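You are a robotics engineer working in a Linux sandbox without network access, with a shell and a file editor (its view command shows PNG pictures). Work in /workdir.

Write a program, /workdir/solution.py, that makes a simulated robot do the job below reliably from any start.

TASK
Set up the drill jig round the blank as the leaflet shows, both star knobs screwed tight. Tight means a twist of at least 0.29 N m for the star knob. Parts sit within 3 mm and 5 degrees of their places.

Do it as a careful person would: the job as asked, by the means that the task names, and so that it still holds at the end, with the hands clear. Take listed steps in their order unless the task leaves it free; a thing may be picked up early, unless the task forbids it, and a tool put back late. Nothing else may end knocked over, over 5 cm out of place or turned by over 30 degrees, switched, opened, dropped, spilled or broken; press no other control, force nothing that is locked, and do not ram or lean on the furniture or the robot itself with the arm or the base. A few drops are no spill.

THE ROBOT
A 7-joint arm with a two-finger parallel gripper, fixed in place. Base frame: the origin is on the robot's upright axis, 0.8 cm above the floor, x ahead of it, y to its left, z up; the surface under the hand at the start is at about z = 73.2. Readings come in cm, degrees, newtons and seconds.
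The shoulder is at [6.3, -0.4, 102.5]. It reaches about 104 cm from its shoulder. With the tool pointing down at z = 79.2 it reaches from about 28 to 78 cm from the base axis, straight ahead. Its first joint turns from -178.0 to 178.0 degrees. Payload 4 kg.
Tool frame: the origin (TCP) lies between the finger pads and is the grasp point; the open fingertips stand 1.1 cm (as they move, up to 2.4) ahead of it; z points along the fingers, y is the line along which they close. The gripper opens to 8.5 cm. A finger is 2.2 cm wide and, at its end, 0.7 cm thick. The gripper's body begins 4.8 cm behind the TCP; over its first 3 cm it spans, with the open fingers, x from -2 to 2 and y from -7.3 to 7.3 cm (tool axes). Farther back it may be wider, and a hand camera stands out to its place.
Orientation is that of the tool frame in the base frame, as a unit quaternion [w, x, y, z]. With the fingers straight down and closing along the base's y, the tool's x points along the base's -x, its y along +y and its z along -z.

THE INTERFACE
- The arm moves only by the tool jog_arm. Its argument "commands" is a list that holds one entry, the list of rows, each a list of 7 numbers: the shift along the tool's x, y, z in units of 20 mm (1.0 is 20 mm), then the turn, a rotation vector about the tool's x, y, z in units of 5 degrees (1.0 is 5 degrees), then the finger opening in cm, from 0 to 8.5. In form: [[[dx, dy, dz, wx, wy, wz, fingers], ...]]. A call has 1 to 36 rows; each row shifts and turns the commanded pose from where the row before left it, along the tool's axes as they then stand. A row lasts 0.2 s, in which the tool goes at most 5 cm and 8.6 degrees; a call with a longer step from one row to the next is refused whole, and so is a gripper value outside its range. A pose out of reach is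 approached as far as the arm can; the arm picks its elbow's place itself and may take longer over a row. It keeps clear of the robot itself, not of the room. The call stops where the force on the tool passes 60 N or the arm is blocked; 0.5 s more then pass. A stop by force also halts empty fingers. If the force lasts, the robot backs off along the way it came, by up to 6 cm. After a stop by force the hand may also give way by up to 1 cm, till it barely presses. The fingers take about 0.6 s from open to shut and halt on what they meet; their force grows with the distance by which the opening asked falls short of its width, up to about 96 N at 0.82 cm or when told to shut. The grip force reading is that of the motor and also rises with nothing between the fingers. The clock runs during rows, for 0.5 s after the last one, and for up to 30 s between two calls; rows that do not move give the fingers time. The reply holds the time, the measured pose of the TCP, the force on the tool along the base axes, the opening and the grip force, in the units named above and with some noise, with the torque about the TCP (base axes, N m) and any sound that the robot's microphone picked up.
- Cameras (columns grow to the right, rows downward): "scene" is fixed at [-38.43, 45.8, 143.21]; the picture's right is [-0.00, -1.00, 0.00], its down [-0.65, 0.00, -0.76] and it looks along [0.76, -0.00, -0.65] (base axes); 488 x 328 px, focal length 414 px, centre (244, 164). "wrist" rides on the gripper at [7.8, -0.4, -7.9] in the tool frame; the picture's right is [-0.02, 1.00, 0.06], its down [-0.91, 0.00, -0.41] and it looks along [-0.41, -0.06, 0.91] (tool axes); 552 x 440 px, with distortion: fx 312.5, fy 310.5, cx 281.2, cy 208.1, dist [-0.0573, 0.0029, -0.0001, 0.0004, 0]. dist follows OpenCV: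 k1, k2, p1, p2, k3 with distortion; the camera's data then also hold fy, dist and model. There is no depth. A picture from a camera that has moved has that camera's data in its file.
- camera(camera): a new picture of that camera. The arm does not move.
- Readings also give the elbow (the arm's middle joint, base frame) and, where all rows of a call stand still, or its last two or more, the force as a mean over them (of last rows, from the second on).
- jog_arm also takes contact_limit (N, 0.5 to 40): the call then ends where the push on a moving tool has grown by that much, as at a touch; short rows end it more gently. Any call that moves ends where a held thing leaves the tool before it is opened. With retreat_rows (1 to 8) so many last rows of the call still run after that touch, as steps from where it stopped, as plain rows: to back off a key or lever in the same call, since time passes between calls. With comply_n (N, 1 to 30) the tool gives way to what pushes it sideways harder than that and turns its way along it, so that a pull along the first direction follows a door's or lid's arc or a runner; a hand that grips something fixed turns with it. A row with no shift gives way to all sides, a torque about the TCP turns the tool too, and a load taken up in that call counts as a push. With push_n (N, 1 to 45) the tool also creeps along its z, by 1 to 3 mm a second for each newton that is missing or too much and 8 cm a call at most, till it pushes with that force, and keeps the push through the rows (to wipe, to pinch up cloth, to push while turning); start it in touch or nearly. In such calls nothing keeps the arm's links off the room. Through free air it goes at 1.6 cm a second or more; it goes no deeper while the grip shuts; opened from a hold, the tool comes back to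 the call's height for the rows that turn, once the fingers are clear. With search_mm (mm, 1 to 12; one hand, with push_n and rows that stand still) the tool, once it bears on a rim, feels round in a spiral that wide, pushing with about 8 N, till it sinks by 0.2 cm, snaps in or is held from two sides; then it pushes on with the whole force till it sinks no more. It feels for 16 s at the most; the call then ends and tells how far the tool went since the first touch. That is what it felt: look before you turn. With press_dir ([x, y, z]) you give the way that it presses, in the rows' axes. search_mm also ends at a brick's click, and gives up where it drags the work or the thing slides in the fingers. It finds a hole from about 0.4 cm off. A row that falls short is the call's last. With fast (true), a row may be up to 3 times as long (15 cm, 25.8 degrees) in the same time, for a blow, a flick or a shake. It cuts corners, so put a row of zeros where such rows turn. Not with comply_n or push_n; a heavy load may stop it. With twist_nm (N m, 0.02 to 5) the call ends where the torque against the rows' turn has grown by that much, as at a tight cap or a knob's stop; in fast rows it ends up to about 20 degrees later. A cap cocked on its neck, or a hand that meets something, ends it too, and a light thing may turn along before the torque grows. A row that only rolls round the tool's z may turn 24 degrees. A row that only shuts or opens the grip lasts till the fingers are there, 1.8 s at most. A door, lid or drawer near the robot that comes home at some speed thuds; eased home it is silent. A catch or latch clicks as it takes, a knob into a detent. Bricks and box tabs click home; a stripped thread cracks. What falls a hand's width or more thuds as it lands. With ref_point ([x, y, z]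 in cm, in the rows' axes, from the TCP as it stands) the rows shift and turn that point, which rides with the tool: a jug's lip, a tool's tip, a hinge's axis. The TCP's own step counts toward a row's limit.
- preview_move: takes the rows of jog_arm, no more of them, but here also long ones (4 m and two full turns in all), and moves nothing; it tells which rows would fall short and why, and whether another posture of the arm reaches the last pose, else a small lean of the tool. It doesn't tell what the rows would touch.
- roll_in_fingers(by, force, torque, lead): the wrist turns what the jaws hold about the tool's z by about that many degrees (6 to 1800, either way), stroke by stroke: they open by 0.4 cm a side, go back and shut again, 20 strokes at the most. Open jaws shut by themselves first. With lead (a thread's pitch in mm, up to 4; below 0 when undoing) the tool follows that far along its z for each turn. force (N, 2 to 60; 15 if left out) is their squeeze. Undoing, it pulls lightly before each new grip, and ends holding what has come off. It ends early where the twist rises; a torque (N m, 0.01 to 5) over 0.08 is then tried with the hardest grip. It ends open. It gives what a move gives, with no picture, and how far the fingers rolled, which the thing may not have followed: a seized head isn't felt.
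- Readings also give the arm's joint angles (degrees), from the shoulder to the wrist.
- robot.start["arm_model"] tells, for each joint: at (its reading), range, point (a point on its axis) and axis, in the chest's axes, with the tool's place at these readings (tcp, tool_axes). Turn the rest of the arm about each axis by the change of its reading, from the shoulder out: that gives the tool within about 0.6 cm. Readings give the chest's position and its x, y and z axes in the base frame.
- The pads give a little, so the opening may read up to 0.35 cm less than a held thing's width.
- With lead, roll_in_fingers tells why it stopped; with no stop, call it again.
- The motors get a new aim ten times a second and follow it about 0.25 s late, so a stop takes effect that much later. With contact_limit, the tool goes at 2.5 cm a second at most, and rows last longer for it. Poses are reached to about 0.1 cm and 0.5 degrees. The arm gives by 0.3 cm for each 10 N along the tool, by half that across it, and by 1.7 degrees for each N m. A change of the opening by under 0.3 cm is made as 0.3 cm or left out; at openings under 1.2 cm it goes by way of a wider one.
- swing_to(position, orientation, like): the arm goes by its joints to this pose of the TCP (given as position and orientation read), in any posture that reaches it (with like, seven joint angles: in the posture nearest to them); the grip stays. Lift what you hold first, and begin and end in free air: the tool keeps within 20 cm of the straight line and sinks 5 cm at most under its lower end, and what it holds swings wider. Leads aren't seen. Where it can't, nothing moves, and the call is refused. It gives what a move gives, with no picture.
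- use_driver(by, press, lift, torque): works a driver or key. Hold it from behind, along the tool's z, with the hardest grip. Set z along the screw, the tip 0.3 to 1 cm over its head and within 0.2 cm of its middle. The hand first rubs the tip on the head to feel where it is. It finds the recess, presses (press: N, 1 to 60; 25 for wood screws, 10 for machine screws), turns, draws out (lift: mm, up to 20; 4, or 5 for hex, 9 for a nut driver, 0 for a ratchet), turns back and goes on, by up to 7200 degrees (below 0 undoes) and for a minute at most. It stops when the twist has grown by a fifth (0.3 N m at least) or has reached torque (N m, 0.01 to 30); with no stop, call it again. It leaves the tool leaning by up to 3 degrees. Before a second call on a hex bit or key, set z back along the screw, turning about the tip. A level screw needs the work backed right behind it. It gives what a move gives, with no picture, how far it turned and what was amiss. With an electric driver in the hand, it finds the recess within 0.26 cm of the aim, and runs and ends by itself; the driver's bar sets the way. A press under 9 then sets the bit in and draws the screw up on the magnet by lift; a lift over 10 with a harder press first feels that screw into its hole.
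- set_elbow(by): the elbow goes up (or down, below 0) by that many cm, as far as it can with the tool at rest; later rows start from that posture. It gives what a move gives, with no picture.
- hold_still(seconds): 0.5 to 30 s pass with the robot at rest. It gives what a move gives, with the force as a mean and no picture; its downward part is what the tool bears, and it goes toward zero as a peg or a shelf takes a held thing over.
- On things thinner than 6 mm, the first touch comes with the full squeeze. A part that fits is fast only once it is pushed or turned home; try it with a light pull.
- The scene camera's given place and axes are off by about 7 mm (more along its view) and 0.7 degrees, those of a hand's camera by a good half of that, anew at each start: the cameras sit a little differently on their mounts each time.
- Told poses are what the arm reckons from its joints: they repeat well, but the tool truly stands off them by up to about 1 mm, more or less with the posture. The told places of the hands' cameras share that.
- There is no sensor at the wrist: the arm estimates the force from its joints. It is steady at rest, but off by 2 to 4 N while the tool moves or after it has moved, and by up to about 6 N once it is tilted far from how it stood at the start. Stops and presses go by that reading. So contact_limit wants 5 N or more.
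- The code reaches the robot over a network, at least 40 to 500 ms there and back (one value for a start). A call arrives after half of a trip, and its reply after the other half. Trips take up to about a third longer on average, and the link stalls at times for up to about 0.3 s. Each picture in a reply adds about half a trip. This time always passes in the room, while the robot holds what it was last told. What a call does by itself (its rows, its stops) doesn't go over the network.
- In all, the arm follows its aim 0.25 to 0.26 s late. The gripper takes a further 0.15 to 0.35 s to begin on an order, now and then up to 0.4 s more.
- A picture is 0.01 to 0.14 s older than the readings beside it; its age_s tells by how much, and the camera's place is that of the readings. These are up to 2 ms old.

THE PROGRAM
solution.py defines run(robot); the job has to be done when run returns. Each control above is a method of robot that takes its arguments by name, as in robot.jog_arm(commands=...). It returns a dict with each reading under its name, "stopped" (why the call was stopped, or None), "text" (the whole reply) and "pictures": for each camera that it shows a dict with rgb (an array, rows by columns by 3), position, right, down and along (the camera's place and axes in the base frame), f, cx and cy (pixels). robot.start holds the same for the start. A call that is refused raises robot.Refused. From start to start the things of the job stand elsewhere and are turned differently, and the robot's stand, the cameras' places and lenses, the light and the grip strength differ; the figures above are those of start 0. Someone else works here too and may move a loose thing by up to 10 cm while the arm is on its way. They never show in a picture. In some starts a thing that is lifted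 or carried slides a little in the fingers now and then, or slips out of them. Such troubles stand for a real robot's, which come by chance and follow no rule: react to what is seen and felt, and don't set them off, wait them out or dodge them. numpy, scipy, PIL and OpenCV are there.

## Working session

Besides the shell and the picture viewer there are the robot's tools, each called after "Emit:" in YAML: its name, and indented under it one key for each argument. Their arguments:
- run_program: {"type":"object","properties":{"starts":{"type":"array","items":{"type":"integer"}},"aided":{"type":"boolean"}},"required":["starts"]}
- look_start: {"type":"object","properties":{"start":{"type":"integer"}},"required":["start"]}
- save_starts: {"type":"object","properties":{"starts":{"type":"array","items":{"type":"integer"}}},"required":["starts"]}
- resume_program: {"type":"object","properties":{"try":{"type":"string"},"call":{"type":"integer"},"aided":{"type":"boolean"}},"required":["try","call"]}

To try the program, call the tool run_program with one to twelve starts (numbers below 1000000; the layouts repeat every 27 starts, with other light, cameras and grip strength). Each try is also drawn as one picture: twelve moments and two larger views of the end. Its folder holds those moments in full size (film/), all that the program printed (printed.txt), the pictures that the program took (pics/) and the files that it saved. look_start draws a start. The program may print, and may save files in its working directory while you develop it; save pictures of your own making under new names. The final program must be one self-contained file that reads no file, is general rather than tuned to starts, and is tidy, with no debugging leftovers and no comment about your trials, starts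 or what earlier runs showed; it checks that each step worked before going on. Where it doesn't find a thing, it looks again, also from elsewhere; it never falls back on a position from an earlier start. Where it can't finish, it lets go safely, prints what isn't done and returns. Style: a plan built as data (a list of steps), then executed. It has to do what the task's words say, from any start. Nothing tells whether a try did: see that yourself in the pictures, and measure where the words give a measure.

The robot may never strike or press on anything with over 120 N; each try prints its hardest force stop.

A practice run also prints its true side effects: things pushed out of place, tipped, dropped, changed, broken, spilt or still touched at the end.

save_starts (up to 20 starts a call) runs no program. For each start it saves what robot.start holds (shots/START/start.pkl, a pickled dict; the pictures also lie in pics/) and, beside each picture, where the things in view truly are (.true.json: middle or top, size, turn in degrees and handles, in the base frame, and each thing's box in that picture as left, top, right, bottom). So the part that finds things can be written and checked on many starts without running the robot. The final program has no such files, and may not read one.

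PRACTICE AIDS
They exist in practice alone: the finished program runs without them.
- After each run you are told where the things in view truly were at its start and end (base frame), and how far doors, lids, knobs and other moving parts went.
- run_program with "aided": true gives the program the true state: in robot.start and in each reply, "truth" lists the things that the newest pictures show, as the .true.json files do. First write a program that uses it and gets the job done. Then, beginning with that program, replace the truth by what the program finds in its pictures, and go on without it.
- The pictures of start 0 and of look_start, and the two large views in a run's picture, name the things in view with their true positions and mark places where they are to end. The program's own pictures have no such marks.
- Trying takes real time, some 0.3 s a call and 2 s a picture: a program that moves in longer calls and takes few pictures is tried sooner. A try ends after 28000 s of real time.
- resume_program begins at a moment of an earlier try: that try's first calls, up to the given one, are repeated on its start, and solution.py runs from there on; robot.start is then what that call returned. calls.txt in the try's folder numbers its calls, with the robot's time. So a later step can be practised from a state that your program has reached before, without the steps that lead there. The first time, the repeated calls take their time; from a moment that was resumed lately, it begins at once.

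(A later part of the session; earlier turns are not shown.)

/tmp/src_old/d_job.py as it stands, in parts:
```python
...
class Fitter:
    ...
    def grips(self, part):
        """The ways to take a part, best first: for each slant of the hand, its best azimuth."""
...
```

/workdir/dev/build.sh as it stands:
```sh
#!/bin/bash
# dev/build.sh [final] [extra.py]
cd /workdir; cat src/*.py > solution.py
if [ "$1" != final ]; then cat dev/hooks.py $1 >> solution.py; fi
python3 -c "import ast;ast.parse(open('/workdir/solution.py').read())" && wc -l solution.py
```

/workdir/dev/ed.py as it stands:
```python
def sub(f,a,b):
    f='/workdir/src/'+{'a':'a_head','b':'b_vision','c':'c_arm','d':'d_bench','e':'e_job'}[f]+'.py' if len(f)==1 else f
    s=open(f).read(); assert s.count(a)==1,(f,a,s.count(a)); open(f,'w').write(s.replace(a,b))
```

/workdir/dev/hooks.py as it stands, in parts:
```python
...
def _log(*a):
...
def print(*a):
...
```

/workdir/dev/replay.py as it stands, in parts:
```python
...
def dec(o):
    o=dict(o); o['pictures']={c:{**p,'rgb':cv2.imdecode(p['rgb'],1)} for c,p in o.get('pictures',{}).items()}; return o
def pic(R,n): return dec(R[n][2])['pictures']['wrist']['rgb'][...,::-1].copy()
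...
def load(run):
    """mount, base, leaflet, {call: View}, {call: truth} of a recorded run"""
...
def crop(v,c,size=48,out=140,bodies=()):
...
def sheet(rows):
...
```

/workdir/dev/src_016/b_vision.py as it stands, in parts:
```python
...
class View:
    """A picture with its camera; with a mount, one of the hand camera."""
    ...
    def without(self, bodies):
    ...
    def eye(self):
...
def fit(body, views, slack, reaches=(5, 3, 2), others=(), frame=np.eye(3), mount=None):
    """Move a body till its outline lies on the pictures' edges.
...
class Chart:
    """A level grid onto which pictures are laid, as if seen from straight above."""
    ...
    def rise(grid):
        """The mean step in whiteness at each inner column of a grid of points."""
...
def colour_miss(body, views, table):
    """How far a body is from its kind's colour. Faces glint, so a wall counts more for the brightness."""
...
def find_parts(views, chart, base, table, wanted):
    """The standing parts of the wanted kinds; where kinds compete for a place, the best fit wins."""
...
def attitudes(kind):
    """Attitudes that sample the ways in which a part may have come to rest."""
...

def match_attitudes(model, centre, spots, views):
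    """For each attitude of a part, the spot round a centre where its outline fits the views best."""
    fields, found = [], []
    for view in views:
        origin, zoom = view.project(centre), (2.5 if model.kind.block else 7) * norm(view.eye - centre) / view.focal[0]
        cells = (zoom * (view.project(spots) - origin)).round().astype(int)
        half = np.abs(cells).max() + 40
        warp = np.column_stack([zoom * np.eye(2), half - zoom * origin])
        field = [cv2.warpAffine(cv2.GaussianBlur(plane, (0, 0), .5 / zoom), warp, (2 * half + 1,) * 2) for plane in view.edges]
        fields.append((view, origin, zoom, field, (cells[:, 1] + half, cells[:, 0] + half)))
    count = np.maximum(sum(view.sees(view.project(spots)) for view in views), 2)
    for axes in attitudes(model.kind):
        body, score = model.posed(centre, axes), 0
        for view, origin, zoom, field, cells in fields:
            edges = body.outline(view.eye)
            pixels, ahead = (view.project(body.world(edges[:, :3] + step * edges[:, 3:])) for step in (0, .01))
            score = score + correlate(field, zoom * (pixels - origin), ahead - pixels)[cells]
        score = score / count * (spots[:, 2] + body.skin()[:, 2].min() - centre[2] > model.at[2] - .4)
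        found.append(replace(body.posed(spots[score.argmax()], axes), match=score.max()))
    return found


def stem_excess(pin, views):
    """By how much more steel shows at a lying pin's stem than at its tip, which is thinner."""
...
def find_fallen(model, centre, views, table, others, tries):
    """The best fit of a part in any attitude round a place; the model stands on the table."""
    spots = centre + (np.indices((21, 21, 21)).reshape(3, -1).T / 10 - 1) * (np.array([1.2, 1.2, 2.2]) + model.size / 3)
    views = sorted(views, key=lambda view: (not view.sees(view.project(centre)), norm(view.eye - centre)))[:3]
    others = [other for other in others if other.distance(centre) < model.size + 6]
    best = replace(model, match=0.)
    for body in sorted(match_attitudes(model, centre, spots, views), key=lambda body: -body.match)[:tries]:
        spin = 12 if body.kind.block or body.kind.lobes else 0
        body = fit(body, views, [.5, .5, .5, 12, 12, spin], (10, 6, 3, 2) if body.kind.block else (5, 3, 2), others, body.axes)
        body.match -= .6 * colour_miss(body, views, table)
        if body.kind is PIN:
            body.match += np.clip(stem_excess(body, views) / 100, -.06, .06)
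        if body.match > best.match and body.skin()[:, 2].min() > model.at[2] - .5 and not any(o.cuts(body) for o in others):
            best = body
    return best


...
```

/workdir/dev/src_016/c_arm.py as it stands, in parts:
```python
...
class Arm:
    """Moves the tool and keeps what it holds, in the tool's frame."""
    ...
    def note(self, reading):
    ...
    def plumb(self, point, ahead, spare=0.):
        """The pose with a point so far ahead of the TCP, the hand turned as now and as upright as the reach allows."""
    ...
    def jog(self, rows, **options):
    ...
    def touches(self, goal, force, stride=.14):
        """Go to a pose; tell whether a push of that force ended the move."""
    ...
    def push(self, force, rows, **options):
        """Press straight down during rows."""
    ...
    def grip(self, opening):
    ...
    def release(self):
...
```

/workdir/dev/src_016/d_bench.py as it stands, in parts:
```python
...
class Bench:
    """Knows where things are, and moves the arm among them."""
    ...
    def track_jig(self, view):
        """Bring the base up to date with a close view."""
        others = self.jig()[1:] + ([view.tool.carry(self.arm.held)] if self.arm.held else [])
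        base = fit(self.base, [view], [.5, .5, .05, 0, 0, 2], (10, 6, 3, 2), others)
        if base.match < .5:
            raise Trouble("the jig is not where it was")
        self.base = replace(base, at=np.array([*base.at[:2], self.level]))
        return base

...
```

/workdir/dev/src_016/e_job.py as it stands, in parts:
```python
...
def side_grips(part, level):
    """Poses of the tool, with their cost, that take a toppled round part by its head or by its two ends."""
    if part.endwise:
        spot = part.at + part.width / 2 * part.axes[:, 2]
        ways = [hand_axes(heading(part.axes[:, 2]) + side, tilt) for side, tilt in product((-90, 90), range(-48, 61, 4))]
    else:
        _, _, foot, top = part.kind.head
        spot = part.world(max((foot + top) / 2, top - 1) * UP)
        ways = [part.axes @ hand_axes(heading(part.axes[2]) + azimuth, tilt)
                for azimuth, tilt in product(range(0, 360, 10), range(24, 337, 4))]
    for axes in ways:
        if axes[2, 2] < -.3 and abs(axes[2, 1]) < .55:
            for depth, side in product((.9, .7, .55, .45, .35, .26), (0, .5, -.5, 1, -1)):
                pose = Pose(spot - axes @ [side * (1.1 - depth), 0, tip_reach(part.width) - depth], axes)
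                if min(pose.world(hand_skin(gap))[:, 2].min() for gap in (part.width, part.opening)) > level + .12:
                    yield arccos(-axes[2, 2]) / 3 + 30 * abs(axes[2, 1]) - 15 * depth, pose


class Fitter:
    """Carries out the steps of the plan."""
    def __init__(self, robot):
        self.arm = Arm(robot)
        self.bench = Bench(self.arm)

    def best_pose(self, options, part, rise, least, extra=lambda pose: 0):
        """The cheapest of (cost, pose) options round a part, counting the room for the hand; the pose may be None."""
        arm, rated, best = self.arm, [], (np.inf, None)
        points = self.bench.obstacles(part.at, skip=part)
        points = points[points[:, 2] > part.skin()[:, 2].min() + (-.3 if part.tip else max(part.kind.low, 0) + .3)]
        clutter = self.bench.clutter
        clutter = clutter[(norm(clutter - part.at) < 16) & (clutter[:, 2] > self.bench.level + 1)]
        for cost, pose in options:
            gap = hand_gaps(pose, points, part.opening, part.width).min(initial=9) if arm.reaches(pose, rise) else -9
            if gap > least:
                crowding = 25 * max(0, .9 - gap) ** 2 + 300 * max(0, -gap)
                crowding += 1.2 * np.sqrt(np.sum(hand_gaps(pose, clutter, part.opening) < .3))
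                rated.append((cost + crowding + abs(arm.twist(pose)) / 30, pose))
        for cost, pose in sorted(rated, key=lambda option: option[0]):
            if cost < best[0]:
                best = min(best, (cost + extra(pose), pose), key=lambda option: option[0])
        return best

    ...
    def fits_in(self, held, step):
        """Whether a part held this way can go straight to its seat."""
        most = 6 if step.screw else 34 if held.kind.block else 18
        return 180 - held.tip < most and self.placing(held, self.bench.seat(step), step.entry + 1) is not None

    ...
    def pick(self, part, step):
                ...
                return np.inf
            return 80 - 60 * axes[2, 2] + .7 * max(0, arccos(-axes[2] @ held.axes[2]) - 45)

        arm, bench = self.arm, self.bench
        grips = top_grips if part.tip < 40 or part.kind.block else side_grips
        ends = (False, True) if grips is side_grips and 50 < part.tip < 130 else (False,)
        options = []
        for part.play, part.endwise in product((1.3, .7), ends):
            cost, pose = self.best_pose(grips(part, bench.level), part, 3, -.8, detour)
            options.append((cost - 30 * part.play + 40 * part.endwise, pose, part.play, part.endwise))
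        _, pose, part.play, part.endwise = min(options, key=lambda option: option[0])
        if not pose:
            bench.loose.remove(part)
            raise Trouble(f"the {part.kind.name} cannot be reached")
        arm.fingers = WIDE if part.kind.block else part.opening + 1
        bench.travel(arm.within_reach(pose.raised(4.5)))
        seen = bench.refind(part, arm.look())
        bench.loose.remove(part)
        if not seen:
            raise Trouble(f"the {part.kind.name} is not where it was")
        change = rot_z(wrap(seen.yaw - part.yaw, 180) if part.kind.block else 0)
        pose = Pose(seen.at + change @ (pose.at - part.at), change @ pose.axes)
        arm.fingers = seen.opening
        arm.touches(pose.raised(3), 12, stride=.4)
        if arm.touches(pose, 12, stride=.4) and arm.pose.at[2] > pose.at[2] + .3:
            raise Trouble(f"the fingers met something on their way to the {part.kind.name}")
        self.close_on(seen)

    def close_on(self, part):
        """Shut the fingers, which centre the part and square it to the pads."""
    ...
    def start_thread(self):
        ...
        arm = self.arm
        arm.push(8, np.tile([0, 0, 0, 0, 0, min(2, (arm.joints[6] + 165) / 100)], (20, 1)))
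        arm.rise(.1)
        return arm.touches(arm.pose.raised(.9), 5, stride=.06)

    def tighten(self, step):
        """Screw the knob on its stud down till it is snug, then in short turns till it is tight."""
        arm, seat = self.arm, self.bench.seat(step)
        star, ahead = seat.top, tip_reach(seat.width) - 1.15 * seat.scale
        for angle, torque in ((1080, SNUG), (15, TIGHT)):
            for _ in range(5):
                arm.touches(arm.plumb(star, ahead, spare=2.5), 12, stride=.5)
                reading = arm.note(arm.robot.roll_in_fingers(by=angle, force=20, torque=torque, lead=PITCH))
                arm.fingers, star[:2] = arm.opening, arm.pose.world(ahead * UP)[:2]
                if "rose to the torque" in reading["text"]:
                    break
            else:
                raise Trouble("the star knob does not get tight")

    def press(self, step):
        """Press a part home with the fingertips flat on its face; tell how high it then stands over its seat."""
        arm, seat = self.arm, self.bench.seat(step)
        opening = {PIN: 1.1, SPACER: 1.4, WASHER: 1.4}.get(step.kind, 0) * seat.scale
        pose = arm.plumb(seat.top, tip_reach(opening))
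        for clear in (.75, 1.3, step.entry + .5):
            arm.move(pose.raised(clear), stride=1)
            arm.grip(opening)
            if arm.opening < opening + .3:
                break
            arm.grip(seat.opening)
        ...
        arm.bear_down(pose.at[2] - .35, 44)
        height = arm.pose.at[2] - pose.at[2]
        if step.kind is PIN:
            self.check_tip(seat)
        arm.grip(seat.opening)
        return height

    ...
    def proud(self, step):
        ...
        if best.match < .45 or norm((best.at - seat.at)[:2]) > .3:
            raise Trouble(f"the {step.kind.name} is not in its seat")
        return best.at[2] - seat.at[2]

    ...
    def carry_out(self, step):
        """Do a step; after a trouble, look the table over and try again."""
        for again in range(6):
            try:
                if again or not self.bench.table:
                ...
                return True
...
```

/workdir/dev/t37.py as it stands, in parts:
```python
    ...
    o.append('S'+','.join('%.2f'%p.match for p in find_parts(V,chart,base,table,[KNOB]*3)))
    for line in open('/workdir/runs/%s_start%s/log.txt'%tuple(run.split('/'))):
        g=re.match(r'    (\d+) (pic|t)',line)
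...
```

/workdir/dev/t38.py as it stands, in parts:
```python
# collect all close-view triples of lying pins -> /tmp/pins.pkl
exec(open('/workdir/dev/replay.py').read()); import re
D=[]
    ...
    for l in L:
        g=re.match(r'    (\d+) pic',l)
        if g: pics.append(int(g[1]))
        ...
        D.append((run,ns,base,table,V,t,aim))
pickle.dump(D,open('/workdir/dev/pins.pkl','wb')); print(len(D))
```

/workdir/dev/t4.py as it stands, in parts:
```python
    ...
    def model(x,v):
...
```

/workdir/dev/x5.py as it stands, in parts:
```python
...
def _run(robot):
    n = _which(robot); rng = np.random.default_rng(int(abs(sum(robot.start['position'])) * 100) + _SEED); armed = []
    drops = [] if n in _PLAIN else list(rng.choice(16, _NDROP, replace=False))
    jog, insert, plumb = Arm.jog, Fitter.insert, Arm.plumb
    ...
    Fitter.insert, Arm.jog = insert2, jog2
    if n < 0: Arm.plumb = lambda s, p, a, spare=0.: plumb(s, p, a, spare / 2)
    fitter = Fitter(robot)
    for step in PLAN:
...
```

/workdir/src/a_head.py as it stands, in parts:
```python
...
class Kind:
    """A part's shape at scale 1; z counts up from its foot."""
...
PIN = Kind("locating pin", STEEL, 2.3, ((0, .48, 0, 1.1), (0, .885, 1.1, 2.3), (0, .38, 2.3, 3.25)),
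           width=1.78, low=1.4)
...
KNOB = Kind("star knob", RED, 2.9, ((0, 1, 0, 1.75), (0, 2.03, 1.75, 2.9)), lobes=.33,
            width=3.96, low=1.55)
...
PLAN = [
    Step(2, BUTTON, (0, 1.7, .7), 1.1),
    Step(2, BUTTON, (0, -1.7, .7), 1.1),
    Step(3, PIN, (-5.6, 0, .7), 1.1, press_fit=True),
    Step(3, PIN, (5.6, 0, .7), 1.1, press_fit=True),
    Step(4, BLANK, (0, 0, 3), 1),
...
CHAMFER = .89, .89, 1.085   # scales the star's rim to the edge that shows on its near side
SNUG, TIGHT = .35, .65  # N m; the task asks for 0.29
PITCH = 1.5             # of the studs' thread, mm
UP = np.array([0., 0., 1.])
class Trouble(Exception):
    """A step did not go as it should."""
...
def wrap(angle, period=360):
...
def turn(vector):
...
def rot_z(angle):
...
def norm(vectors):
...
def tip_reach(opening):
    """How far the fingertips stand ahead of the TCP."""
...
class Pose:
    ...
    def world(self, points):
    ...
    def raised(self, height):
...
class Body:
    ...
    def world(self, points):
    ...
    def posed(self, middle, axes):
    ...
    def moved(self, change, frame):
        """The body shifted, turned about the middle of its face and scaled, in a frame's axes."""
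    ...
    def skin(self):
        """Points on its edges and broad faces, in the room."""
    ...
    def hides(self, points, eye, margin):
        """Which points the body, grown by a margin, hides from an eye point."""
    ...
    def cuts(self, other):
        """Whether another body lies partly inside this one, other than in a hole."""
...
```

View /tmp/a.png

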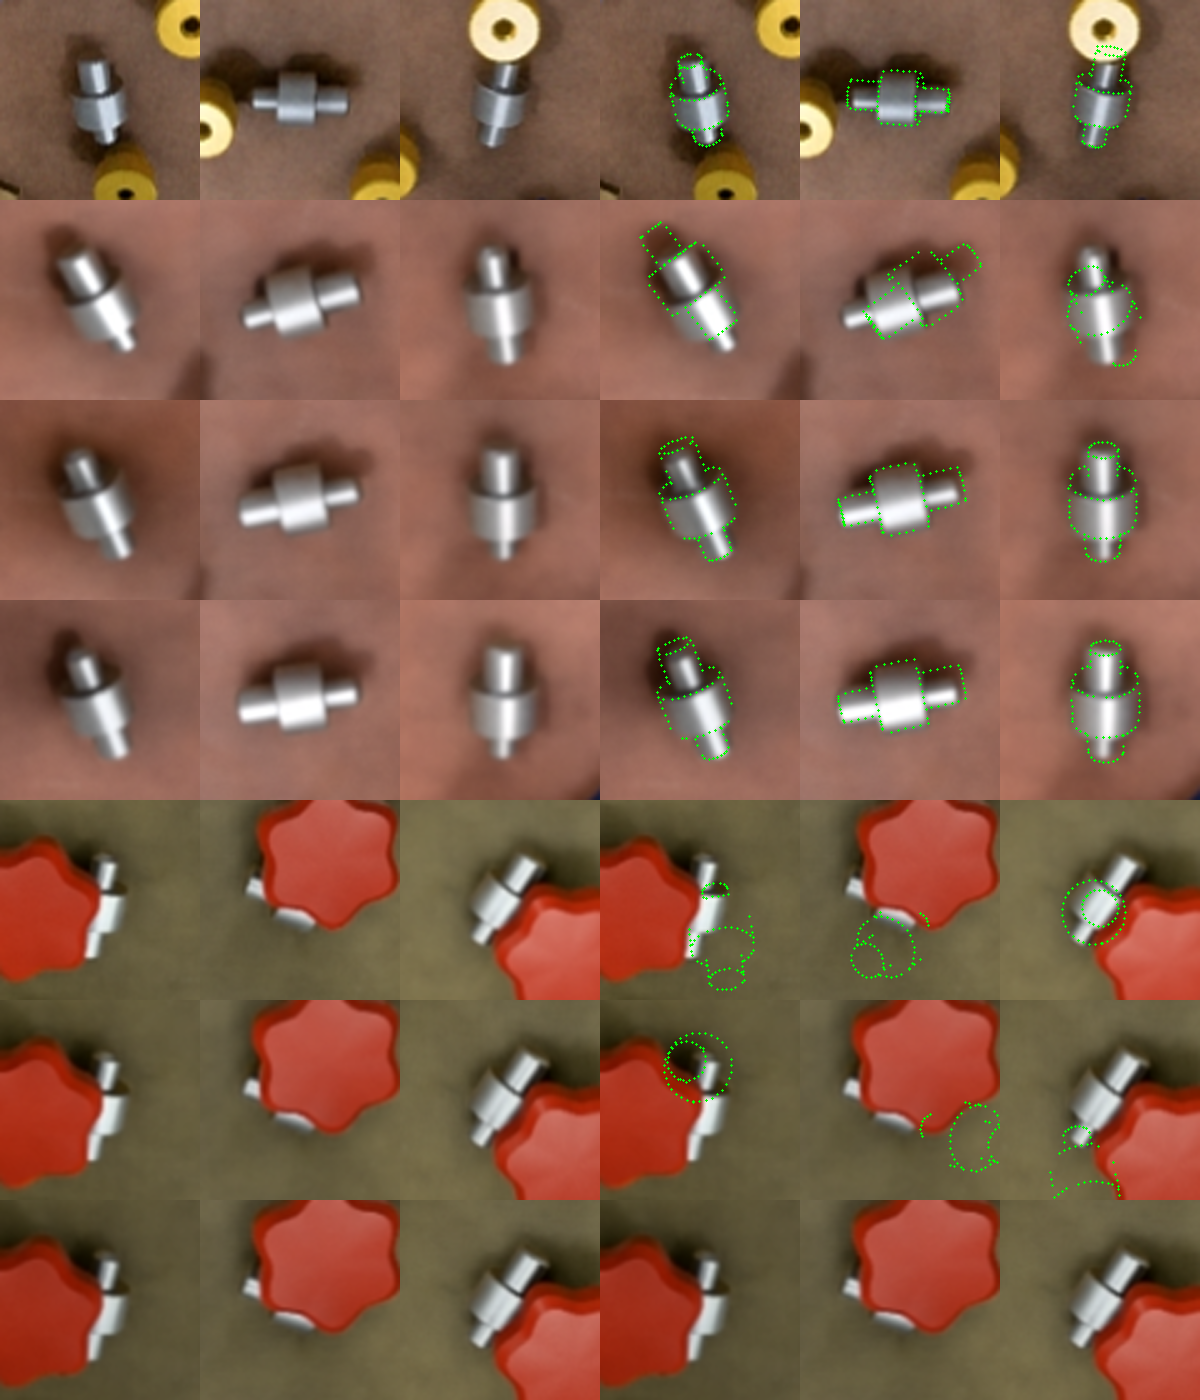

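```bash
cd /workdir && python3 - <<'E'
exec(open('dev/ed.py').read())
sub('b','''def match_attitudes(model, centre, spots, views):
    """For each attitude of a part, the spot round a centre where its outline fits the views best."""
    fields, found = [], []
''','''def match_attitudes(model, ways, spots, views):
    """For each way that a part may lie, the spot where its outline fits the views best; the best first."""
    fields, found, centre = [], [], spots.mean(0)
''')
sub('b','''    for axes in attitudes(model.kind):
        body, score''','''    for axes in ways:
        body, score''')
sub('b','''match=score.max()))
    return found
''','''match=score.max()))
    return sorted(found, key=lambda body: -body.match)
''')
sub('b','''    best = replace(model, match=0.)
    for body in sorted(match_attitudes(model, centre, spots, views), key=lambda body: -body.match)[:tries]:
        spin = 12 if body.kind.block or body.kind.lobes else 0
        body = fit(body, views, [.5, .5, .5, 12, 12, spin], (10, 6, 3, 2) if body.kind.block else (5, 3, 2), others, body.axes)
        body.match -= .6 * colour_miss(body, views, table)
        if body.kind is PIN:
            body.match += np.clip(stem_excess(body, views) / 100, -.06, .06)
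''','''    kind, best = model.kind, replace(model, match=0.)
    slack, reaches = [.5, .5, .5, 12, 12, 12 * bool(kind.block or kind.lobes)], (10, 6, 3, 2) if kind.block else (5, 3, 2)
    found = [fit(body, views, slack, reaches, others, body.axes)
             for body in match_attitudes(model, attitudes(kind), spots, views)[:tries]]
    if kind is PIN:     # its bright flanks show too little to tell its slope, so lying flat is favoured
        spots = spots[::21] * [1, 1, 0] + (model.at[2] + model.width / 2) * UP
        ways = [rot_z(yaw) @ turn([0, 90, 0]) for yaw in range(0, 360, 10)]
        found += [fit(body, views, [.5, .5, .03, 0, 0, 12], reaches, others)
                  for body in match_attitudes(model, ways, spots, views)[:tries]]
    unhidden = [view.without([other for other in others if other.kind is KNOB]) for view in views]
    for body in found:
        body.match -= .6 * colour_miss(body, unhidden, table)
        if kind is PIN:
            body.match += np.clip(stem_excess(body, views) / 100, -.06, .06) + .08 * (body.tip == 90)
''')
E
cat > dev/t39.py <<'E'
exec(open('/workdir/dev/replay.py').read())
D=pickle.load(open('/workdir/dev/pins.pkl','rb')); rows=[]
for run,ns,base,table,V,t,aim in D:
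    for v in V: v.image=cv2.GaussianBlur(np.float32(v.rgb),(0,0),.8)
    others=[base]; c=np.array(t['centre'])
    if run=='014/3': others+=find_parts(V,Chart(c,np.eye(3),9,9,.12),base,table,[KNOB])
    b=find_fallen(replace(base,kind=PIN),aim,V,table,others,16); e=norm(b.world(1.64*UP)-c)
    print(run,ns[0],'t%.0f m%.2f e%.2f'%(b.tip,b.match,e),end='; ')
    rows.append([crop(v,c,70,150,[replace(b,kind=Kind('x',(),3.25,((0,.2,3,3.25),)))]) for v in [max(V,key=lambda v:-abs((v.eye-c)@b.axes[:,2]))]])
sheet([sum(rows[i:i+8],[]) for i in range(0,32,8)])
E
python3 dev/t39.py
```

```text
013/22 97 t90 m0.70 e0.06; 013/22 114 t90 m0.75 e0.07; 013/22 145 t90 m0.76 e0.04; 013/22 177 t90 m0.71 e0.05; 014/0 104 t90 m0.81 e0.22; 014/2 135 t90 m0.76 e0.17; 014/22 148 t90 m0.72 e0.28; 014/22 165 t90 m0.71 e0.07; 014/22 181 t82 m0.67 e0.07; 014/22 197 t90 m0.68 e0.08; 014/23 189 t90 m0.73 e0.03; 014/23 205 t90 m0.79 e0.04; 014/3 104 t21 m0.24 e1.96; 014/3 130 t90 m0.18 e0.30; 014/3 181 t82 m0.15 e0.48; 014/3 207 t144 m0.33 e1.61; 014/4 119 t90 m0.75 e0.06; 014/4 157 t90 m0.82 e0.08; 014/4 185 t90 m0.84 e0.08; 014/4 215 t90 m0.82 e0.07; 014/4 245 t90 m0.85 e0.07; 014/4 263 t90 m0.79 e0.09; 016/27 81 t90 m0.89 e0.08; 016/27 98 t90 m0.79 e0.07; 016/28 224 t90 m0.75 e0.08; 016/28 243 t90 m0.79 e0.06; 016/32 114 t90 m0.68 e0.06; 016/32 148 t90 m0.69 e0.07; 016/32 191 t90 m0.79 e0.09; 016/32 226 t90 m0.76 e0.08; 016/32 249 t90 m0.73 e0.11; 016/41 138 t90 m0.78 e0.11; 
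```

View /tmp/a.png

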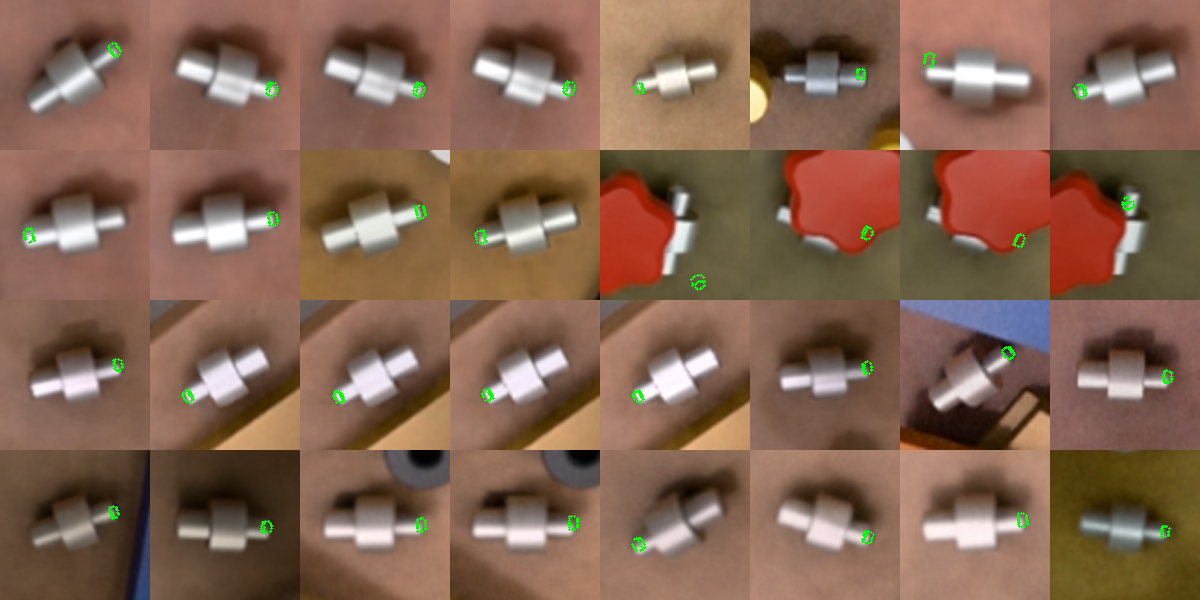

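```bash
cd /workdir && grep -h "check_tip" runs/016_start*/log.txt | awk '{printf "%s ",$NF}'; echo; cat > dev/t40.py <<'E'
exec(open('/workdir/dev/replay.py').read())
D=pickle.load(open('/workdir/dev/pins.pkl','rb')); rows=[]
for run,ns,base,table,V,t,aim in D:
    if run!='014/3': continue
    for v in V: v.image=cv2.GaussianBlur(np.float32(v.rgb),(0,0),.8)
    c=np.array(t['centre']); others=find_parts(V,Chart(c,np.eye(3),9,9,.12),base,table,[KNOB]); model=replace(base,kind=PIN)
    c[2]=base.at[2]+model.width/2
    F=[fit(model.posed(c-.5*a[:,2],a),V,[.5,.5,.03,0,0,12],(5,3,2),others) for a in [rot_z(y)@turn([0,90,0]) for y in range(0,360,10)]]
    b=max(F,key=lambda b:b.match)
    print(len(others),'%.2f e%.2f'%(b.match,norm(b.world(1.64*UP)-c)),others[0].cuts(b),[round(colour_miss(b,[v],table),2) for v in V],[round(colour_miss(b,[v.without(others)],table),2) for v in V],[others[0].hides(b.skin(),v.eye,0).mean().round(2) for v in V])
E
python3 dev/t40.py
```

```text
0.793 0.793 0.773 0.773 0.775 0.775 0.801 0.758 0.783 0.783 0.807 0.807 0.798 0.798 0.802 0.802 0.787 0.787 0.799 0.751 0.804 0.804 0.782 0.782 
1 0.62 e0.27 False [np.float64(1.91), np.float64(1.56), np.float64(0.0)] [1.0, 1.0, 1.0] [np.float64(0.56), np.float64(0.78), np.float64(0.28)]
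1 0.60 e0.25 False [np.float64(1.98), np.float64(1.49), np.float64(0.0)] [1.0, 1.0, 1.0] [np.float64(0.56), np.float64(0.8), np.float64(0.3)]
1 0.60 e0.17 False [np.float64(1.96), np.float64(1.52), np.float64(0.0)] [1.0, 1.0, 1.0] [np.float64(0.49), np.float64(0.78), np.float64(0.22)]
1 0.62 e0.24 False [np.float64(1.96), np.float64(1.52), np.float64(0.0)] [1.0, 1.0, 1.0] [np.float64(0.52), np.float64(0.79), np.float64(0.28)]
```

```bash
cd /workdir && python3 - <<'E'
exec(open('dev/ed.py').read())
sub('b','''    unhidden = [view.without([other for other in others if other.kind is KNOB]) for view in views]
    for body in found:
        body.match -= .6 * colour_miss(body, unhidden, table)
''','''    for body in found:
        unhidden = [view for view in views if all(other.hides(body.skin(), view.eye, 0).mean() < .4 for other in others)]
        body.match -= .6 * colour_miss(body, unhidden or views, table)
''')
E
python3 dev/t39.py | tr ';' '\n' | grep 014/3; cat dev/t28.py | head -30
```

```text
 014/3 104 t90 m0.75 e0.31
 014/3 130 t90 m0.78 e0.30
 014/3 181 t82 m0.75 e0.48
 014/3 207 t90 m0.70 e0.21
# hunt on the recorded surveys: one part at a time is taken as lost, the others are known
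exec(open('/workdir/dev/replay.py').read())
cv2.setNumThreads(1)
for run in sys.argv[1:]:
    base,lf,table,V,C,T=fallen(run); chart=Chart(lf.at-10*lf.axes[:,0],lf.axes,30,46,.12)
    b=Bench(None); b.base,b.leaflet,b.table=base,lf,table
    F=find_parts(V,chart,base,table,[s.kind for s in PLAN]); T=[t for t in T if t['name'] in NAME and t['name']!='jig base' and t['centre'][2]>60]
    good=[f for f in F if any(NAME[t['name']] is f.kind and (t.get('tilt') or 0)<3 and norm(f.at[:2]-t['centre'][:2])<.6 for t in T)]
    lost=[t for t in T if (t.get('tilt') or 0)>3 or not any(norm(f.at[:2]-t['centre'][:2])<.6 for f in good)]
    if run in('010/2','010/3'): lost+=[next(t for t in T if NAME[t['name']] is k and t not in lost) for k in (BLANK,PLATE,WASHER,KNOB,SPACER,GOLD_BUSH,BLACK_BUSH)]
    for t in lost:
        kind=NAME[t['name']]; b.loose=[f for f in good if norm(f.at[:2]-t['centre'][:2])>.6]; out=[]; t0=time.time()
        def inspect(g):
            u=min(T,key=lambda u:norm(g.middle-u['centre'])); d=norm(g.middle-u['centre']); ok=d<1.5 and NAME[u['name']] is kind
            out.append('%s m%.2f t%d d%.1f'%('OK' if ok else u['name'] if d<2 else 'none',g.match,g.tip,d)); return replace(g,match=.8 if ok else .3)
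        b.inspect=inspect; b.hunt(kind,V,chart,[f.middle for f in F if f not in b.loose])
        print(run,t['name'],t.get('tilt'),'z%.1f'%(t['foot_top_z'][0]-base.at[2]),out,'%.0fs'%(time.time()-t0),flush=True)
```

```bash
cd /workdir && python3 - <<'E'
exec(open('dev/ed.py').read())
sub('a','SNUG, TIGHT = .35, .65  # N m','SNUG, TIGHT = .15, .6   # N m')
sub('e','''        arm.rise(.1)
        return arm.touches(arm.pose.raised(.9), 5, stride=.06)
''','''        height = arm.pose.at[2]
        arm.rise(.1)
        arm.touches(arm.pose.raised(1.1), 5, stride=.06)
        return arm.pose.at[2] < height + .15
''')
s=open('src/e_job.py').read(); a=s.index('    def tighten'); b=s.index('    def press')
s=s[:a]+'''    def tighten(self, step):
        """Screw the knob down its stud till it is snug, then turn it tight."""
        arm, seat = self.arm, self.bench.seat(step)
        star, ahead = seat.top, tip_reach(seat.width) - 1.15 * seat.scale
        for _ in range(7):
            arm.touches(arm.plumb(star, ahead, spare=2.5), 12, stride=.5)
            reading = arm.note(arm.robot.roll_in_fingers(by=1080, force=20, torque=SNUG, lead=PITCH))
            arm.fingers, star[:2] = arm.opening, arm.pose.world(ahead * UP)[:2]
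            if "rose to the torque" in reading["text"] and self.turn_tight():
                return
        raise Trouble("the star knob does not get tight")

    def turn_tight(self):
        """Turn the knob while bearing on it, which keeps the jig still; tell whether the twist was reached."""
        arm = self.arm
        if arm.joints[6] < -95:
            arm.jog(np.tile([0, 0, 0, 0, 0, -4], (4, 1)))
        arm.grip(0)
        arm.push(25, np.zeros((6, 6)))
        stopped = arm.push(25, np.tile([0, 0, 0, 0, 0, .4], (30, 1)), twist_nm=TIGHT)["stopped"]
        arm.release()
        return bool(stopped)

'''+s[b:]
open('src/e_job.py','w').write(s)
sub('e','''        self.bench = Bench(self.arm)
''','''        self.bench = Bench(self.arm)
        self.tried = []     # the lines along which the fingers failed to close on the present part
''')
sub('e','''        clutter = self.bench.clutter
        clutter = clutter[(norm(clutter - part.at) < 16) & (clutter[:, 2] > self.bench.level + 1)]
''','''        clutter = self.bench.clutter
        clutter = clutter[(norm(clutter - part.at) < 16) & (clutter[:, 2] > self.bench.level + (1 if part.kind.block else .6))]
''')
sub('e','''            cost, pose = self.best_pose(grips(part, bench.level), part, 3, -.8, detour)
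''','''            ways = ((cost + 40 * sum((pose.axes[:, 1] @ line) ** 4 for line in self.tried), pose)
                    for cost, pose in grips(part, bench.level))
            cost, pose = self.best_pose(ways, part, 3, -.8, detour)
''')
sub('e','''        arm.fingers = seen.opening
        arm.touches(pose.raised(3), 12, stride=.4)
''','''        arm.fingers = seen.opening
        self.tried.append(pose.axes[:, 1])
        arm.touches(pose.raised(3), 12, stride=.4)
''')
sub('e','''        self.close_on(seen)
''','''        self.close_on(seen)
        self.tried.clear()
''')
sub('e','''        for again in range(6):
            try:''','''        for again in range(8):
            try:''')
sub('d','''        base = fit(self.base, [view], [.5, .5, .05, 0, 0, 2], (10, 6, 3, 2), others)
        if base.match < .5:
''','''        base = replace(self.base, match=0.)
        for x, y, yaw in product((0, -.9, .9), (0, -.9, .9), (0, -5, 5)):
            guess = self.base.moved(np.array([x, y, 0, 0, 0, yaw, 0]), self.base.axes)
            guess = fit(guess, [view], [.5, .5, .05, 0, 0, 2], (10, 6, 3, 2), others)
            if guess.match > base.match + .08:
                base = guess
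            if base.match > .8:
                break
        if base.match < .5:
''')
E
cat > dev/t41.py <<'E'
# track_jig after a shifted base, and on all low-match views
exec(open('/workdir/dev/replay.py').read()); import re
for run,ns in (('016/29',(396,397)),('016/14',(426,)),('016/33',())):
    m,base,lf,table,ks,Z,T,R=load(run)
    class Rb: start=dec(R[0][2])
    f=Fitter(Rb); b=f.bench; arm=f.arm; arm.mount=m; b.base,b.leaflet,b.table=base,lf,table; b.done=PLAN[:14]
    L=open('/workdir/runs/%s_start%s/log.txt'%tuple(run.split('/'))).read().split('\n')
    for i,l in enumerate(L):
        g=re.match(r'    (\d+) pic',l)
        if g: n=int(g[1])
        if 'Picture 9' in l and ('jig is not' in l or 'not in its seat' in l):
            v=View(dec(R[n][2])['pictures']['wrist'],m,R[n-1][2]['opening']); t=[t for t in T[n] if t['name']=='jig base'][0]
            if run=='016/14': b.base=replace(base,at=np.array([31.3,65.1,base.at[2]]),axes=rot_z(97))
            print(run,n,'before',(b.base.at-t['centre'])[:2],round(wrap(b.base.yaw-t['yaw'],180),1),end=' ')
            try: t0=time.time(); r=b.track_jig(v); print('after',(r.at-t['centre'])[:2],round(wrap(r.yaw-t['yaw'],180),1),round(r.match,2),round(time.time()-t0,1))
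            except Trouble as e: print(e)
            break
E
python3 dev/t41.py; cat dev/t34.py | head -30
```

```text
016/29 396 before [0.18 0.44] 2.7 after [-0.02  0.04] -0.1 0.96 0.1
016/14 426 before [0.4 1.3] 3.0 after [-0.12  0.02] 0.4 0.87 0.2
016/33 468 before [0.38 0.85] 4.7 after [ 0.01 -0.01] -0.5 0.9 0.1
# toppled parts (half of them against something) on benches as real surveys saw them
exec(open('/workdir/dev/replay.py').read()); exec(open('/workdir/dev/fake.py').read().split('\n',2)[2])
CONE={BUTTON:(90,69),PIN:(90,),SPACER:(90,),GOLD_BUSH:(90,75),BLACK_BUSH:(90,75),KNOB:(62,90)}
def rest(p,place,tip,yaw,level):
    p=p.posed(place,rot_z(yaw)@turn([0,tip,0])@rot_z(rng.uniform(0,360))); p.at[2]+=level-p.skin()[:,2].min(); return p
for run in sys.argv[1:]:
    r,f,V,chart=bench_of(run); b=f.bench; L=b.loose; rng=np.random.default_rng(int(run.split('/')[1]))
    for kind in CONE:
        k=[s.kind for s in PLAN].index(kind); b.done=PLAN[:k]; b.loose=[p for p in L if p.kind in [s.kind for s in PLAN[k:]] and p.kind is not kind]; f.arm.held=None; r.trace.clear()
        pts=np.vstack([b.obstacles(b.base.at,60),b.clutter]); relief=b.relief(.5); near=rng.random()<.6
        while True:
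            place=b.base.world([rng.uniform(-25,25),rng.uniform(-16,16),0]); tip=rng.choice(CONE[kind]+((180,) if len(kind.drums)>1 and kind is not PIN else ()))
            p=rest(replace(b.base,kind=kind),place,tip,rng.uniform(0,360),b.level); gap=p.distance(pts).min()
            if relief(place)<=b.level and b.table.margin(place)>2 and gap>0 and (gap<.3 or not near): break
        b.loose.append(p); b.inspect=lambda g: rest(replace(g,match=1.,endwise=False),g.middle,rng.choice(CONE[kind]) if g.tip<150 else 180,heading(g.axes[:,2]),b.level)
        t0=time.time(); f.notes=[]
        try: f.fetch(PLAN[k]); f.insert(PLAN[k])
        except (Trouble,r.Refused) as e: f.notes.append('TROUBLE %s'%e)
        print(run,kind.name,'tip',tip,'r%d'%norm(place[:2]),'gap%.1f'%gap,'base%.1f'%b.base.distance(p.skin()).min(),','.join(n for n in f.notes if n[0]!='(' and not ('h' in n[4:8] and 'h-' not in n)),'cpu%.0f'%(time.time()-t0),flush=True)
```

```bash
cd /workdir && python3 - <<'E'
exec(open('dev/ed.py').read())
sub('e','most = 6 if step.screw','most = 9 if step.screw')
s=open('dev/x5.py').read()
s=s.replace("drops = [] if n in _PLAIN else list(rng.choice(16, _NDROP, replace=False))","far = robot.start['position'][0] < 0; k = rng.choice([0, .5, 1]); drops = [] if far else [rng.choice([2, 3]), rng.choice([12, 13]), rng.choice([14, 15])]")
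s=s.replace("    if n < 0: Arm.plumb = lambda s, p, a, spare=0.: plumb(s, p, a, spare / 2)\n","""    if far: print('spare', k); Arm.plumb = lambda s, p, a, spare=0.: plumb(s, p, a, spare * k)
    tight = Fitter.turn_tight
    def tight2(s):
        arm = s.arm; r = tight(s); arm.jog(np.zeros((3, 6))); _log('AGAIN')
        if r and not far:
            arm.rise(.5); arm.grip(0); arm.push(25, np.zeros((6, 6)))
            for _ in range(7): arm.push(25, np.vstack([np.tile([0, 0, 0, 0, 0, .2], (2, 1)), np.zeros((2, 6))]))
            arm.release(); arm.jog(np.zeros((3, 6)))
        return r
    Fitter.turn_tight = tight2
""")
open('dev/x6.py','w').write(s)
E
export OMP_NUM_THREADS=1; (python3 dev/t34.py 016/32 016/8 > /tmp/o1 2>&1 & python3 dev/t13.py 14 5 > /tmp/o2 2>&1; wait; cat /tmp/o1 /tmp/o2 | cut -c1-330); dev/build.sh dev/x6.py
```

```text
016/32 rest button tip 90 r61 gap0.0 base-0.4 t104,STAGE-lying r57 d-89 g4.3,t48,STAGE,t0 cpu8
016/32 locating pin tip 90 r71 gap0.2 base-0.1 t88,STAGE-lying r57 d-87 g4.7,t44,STAGE,t0 cpu6
016/32 spacer tip 90 r53 gap0.1 base5.5 t92,STAGE-lying r65 d85 g4.4,t40,STAGE,t0 cpu10
016/32 gold bush tip 75 r52 gap0.1 base6.9 pick h-0.0 p9.0 ,t84,STAGE-lying r57 d-87 g4.9,t44,STAGE,t0 cpu9
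016/32 black bush tip 180 r70 gap0.1 base0.1 t168,STAGE-lying r64 d42 g4.7,t136,STAGE-lying r62 d-112 g3.8,t44,STAGE,t0 cpu18
016/32 star knob tip 180 r71 gap0.0 base-0.2 t164,STAGE-lying r52 d22 g11.9,t136,STAGE-lying r59 d-100 g12.9,t44,STAGE,t0 cpu22
016/8 rest button tip 69 r56 gap0.2 base8.1 t48,STAGE,t0 cpu5
016/8 locating pin tip 90 r68 gap0.1 base-0.9 pick h-0.1 p9.0 ,t92,STAGE-lying r68 d85 g3.8,t44,STAGE,t0 cpu8
016/8 spacer tip 90 r56 gap0.4 base7.8 t56,STAGE,t0 cpu6
016/8 gold bush tip 90 r58 gap0.3 base-0.1 pick h-0.3 p9.0 ,t100,STAGE-lying r68 d87 g6.1,t44,STAGE,t0 cpu10
016/8 black bush tip 90 r68 gap4.9 base12.1 t88,STAGE-lying r68 d87 g6.2,t44,STAGE,t0 cpu14
016/8 star knob tip 90 r49 gap0.2 base6.0 t48,STAGE,t0 cpu17
14 blank:t16 | bush:t28,STAGE 306s cpu 11s
5 button:pick h1.0 p9.0 CRAMP26 | bush:t44,STAGE 309s cpu 10s
1777 solution.py
```

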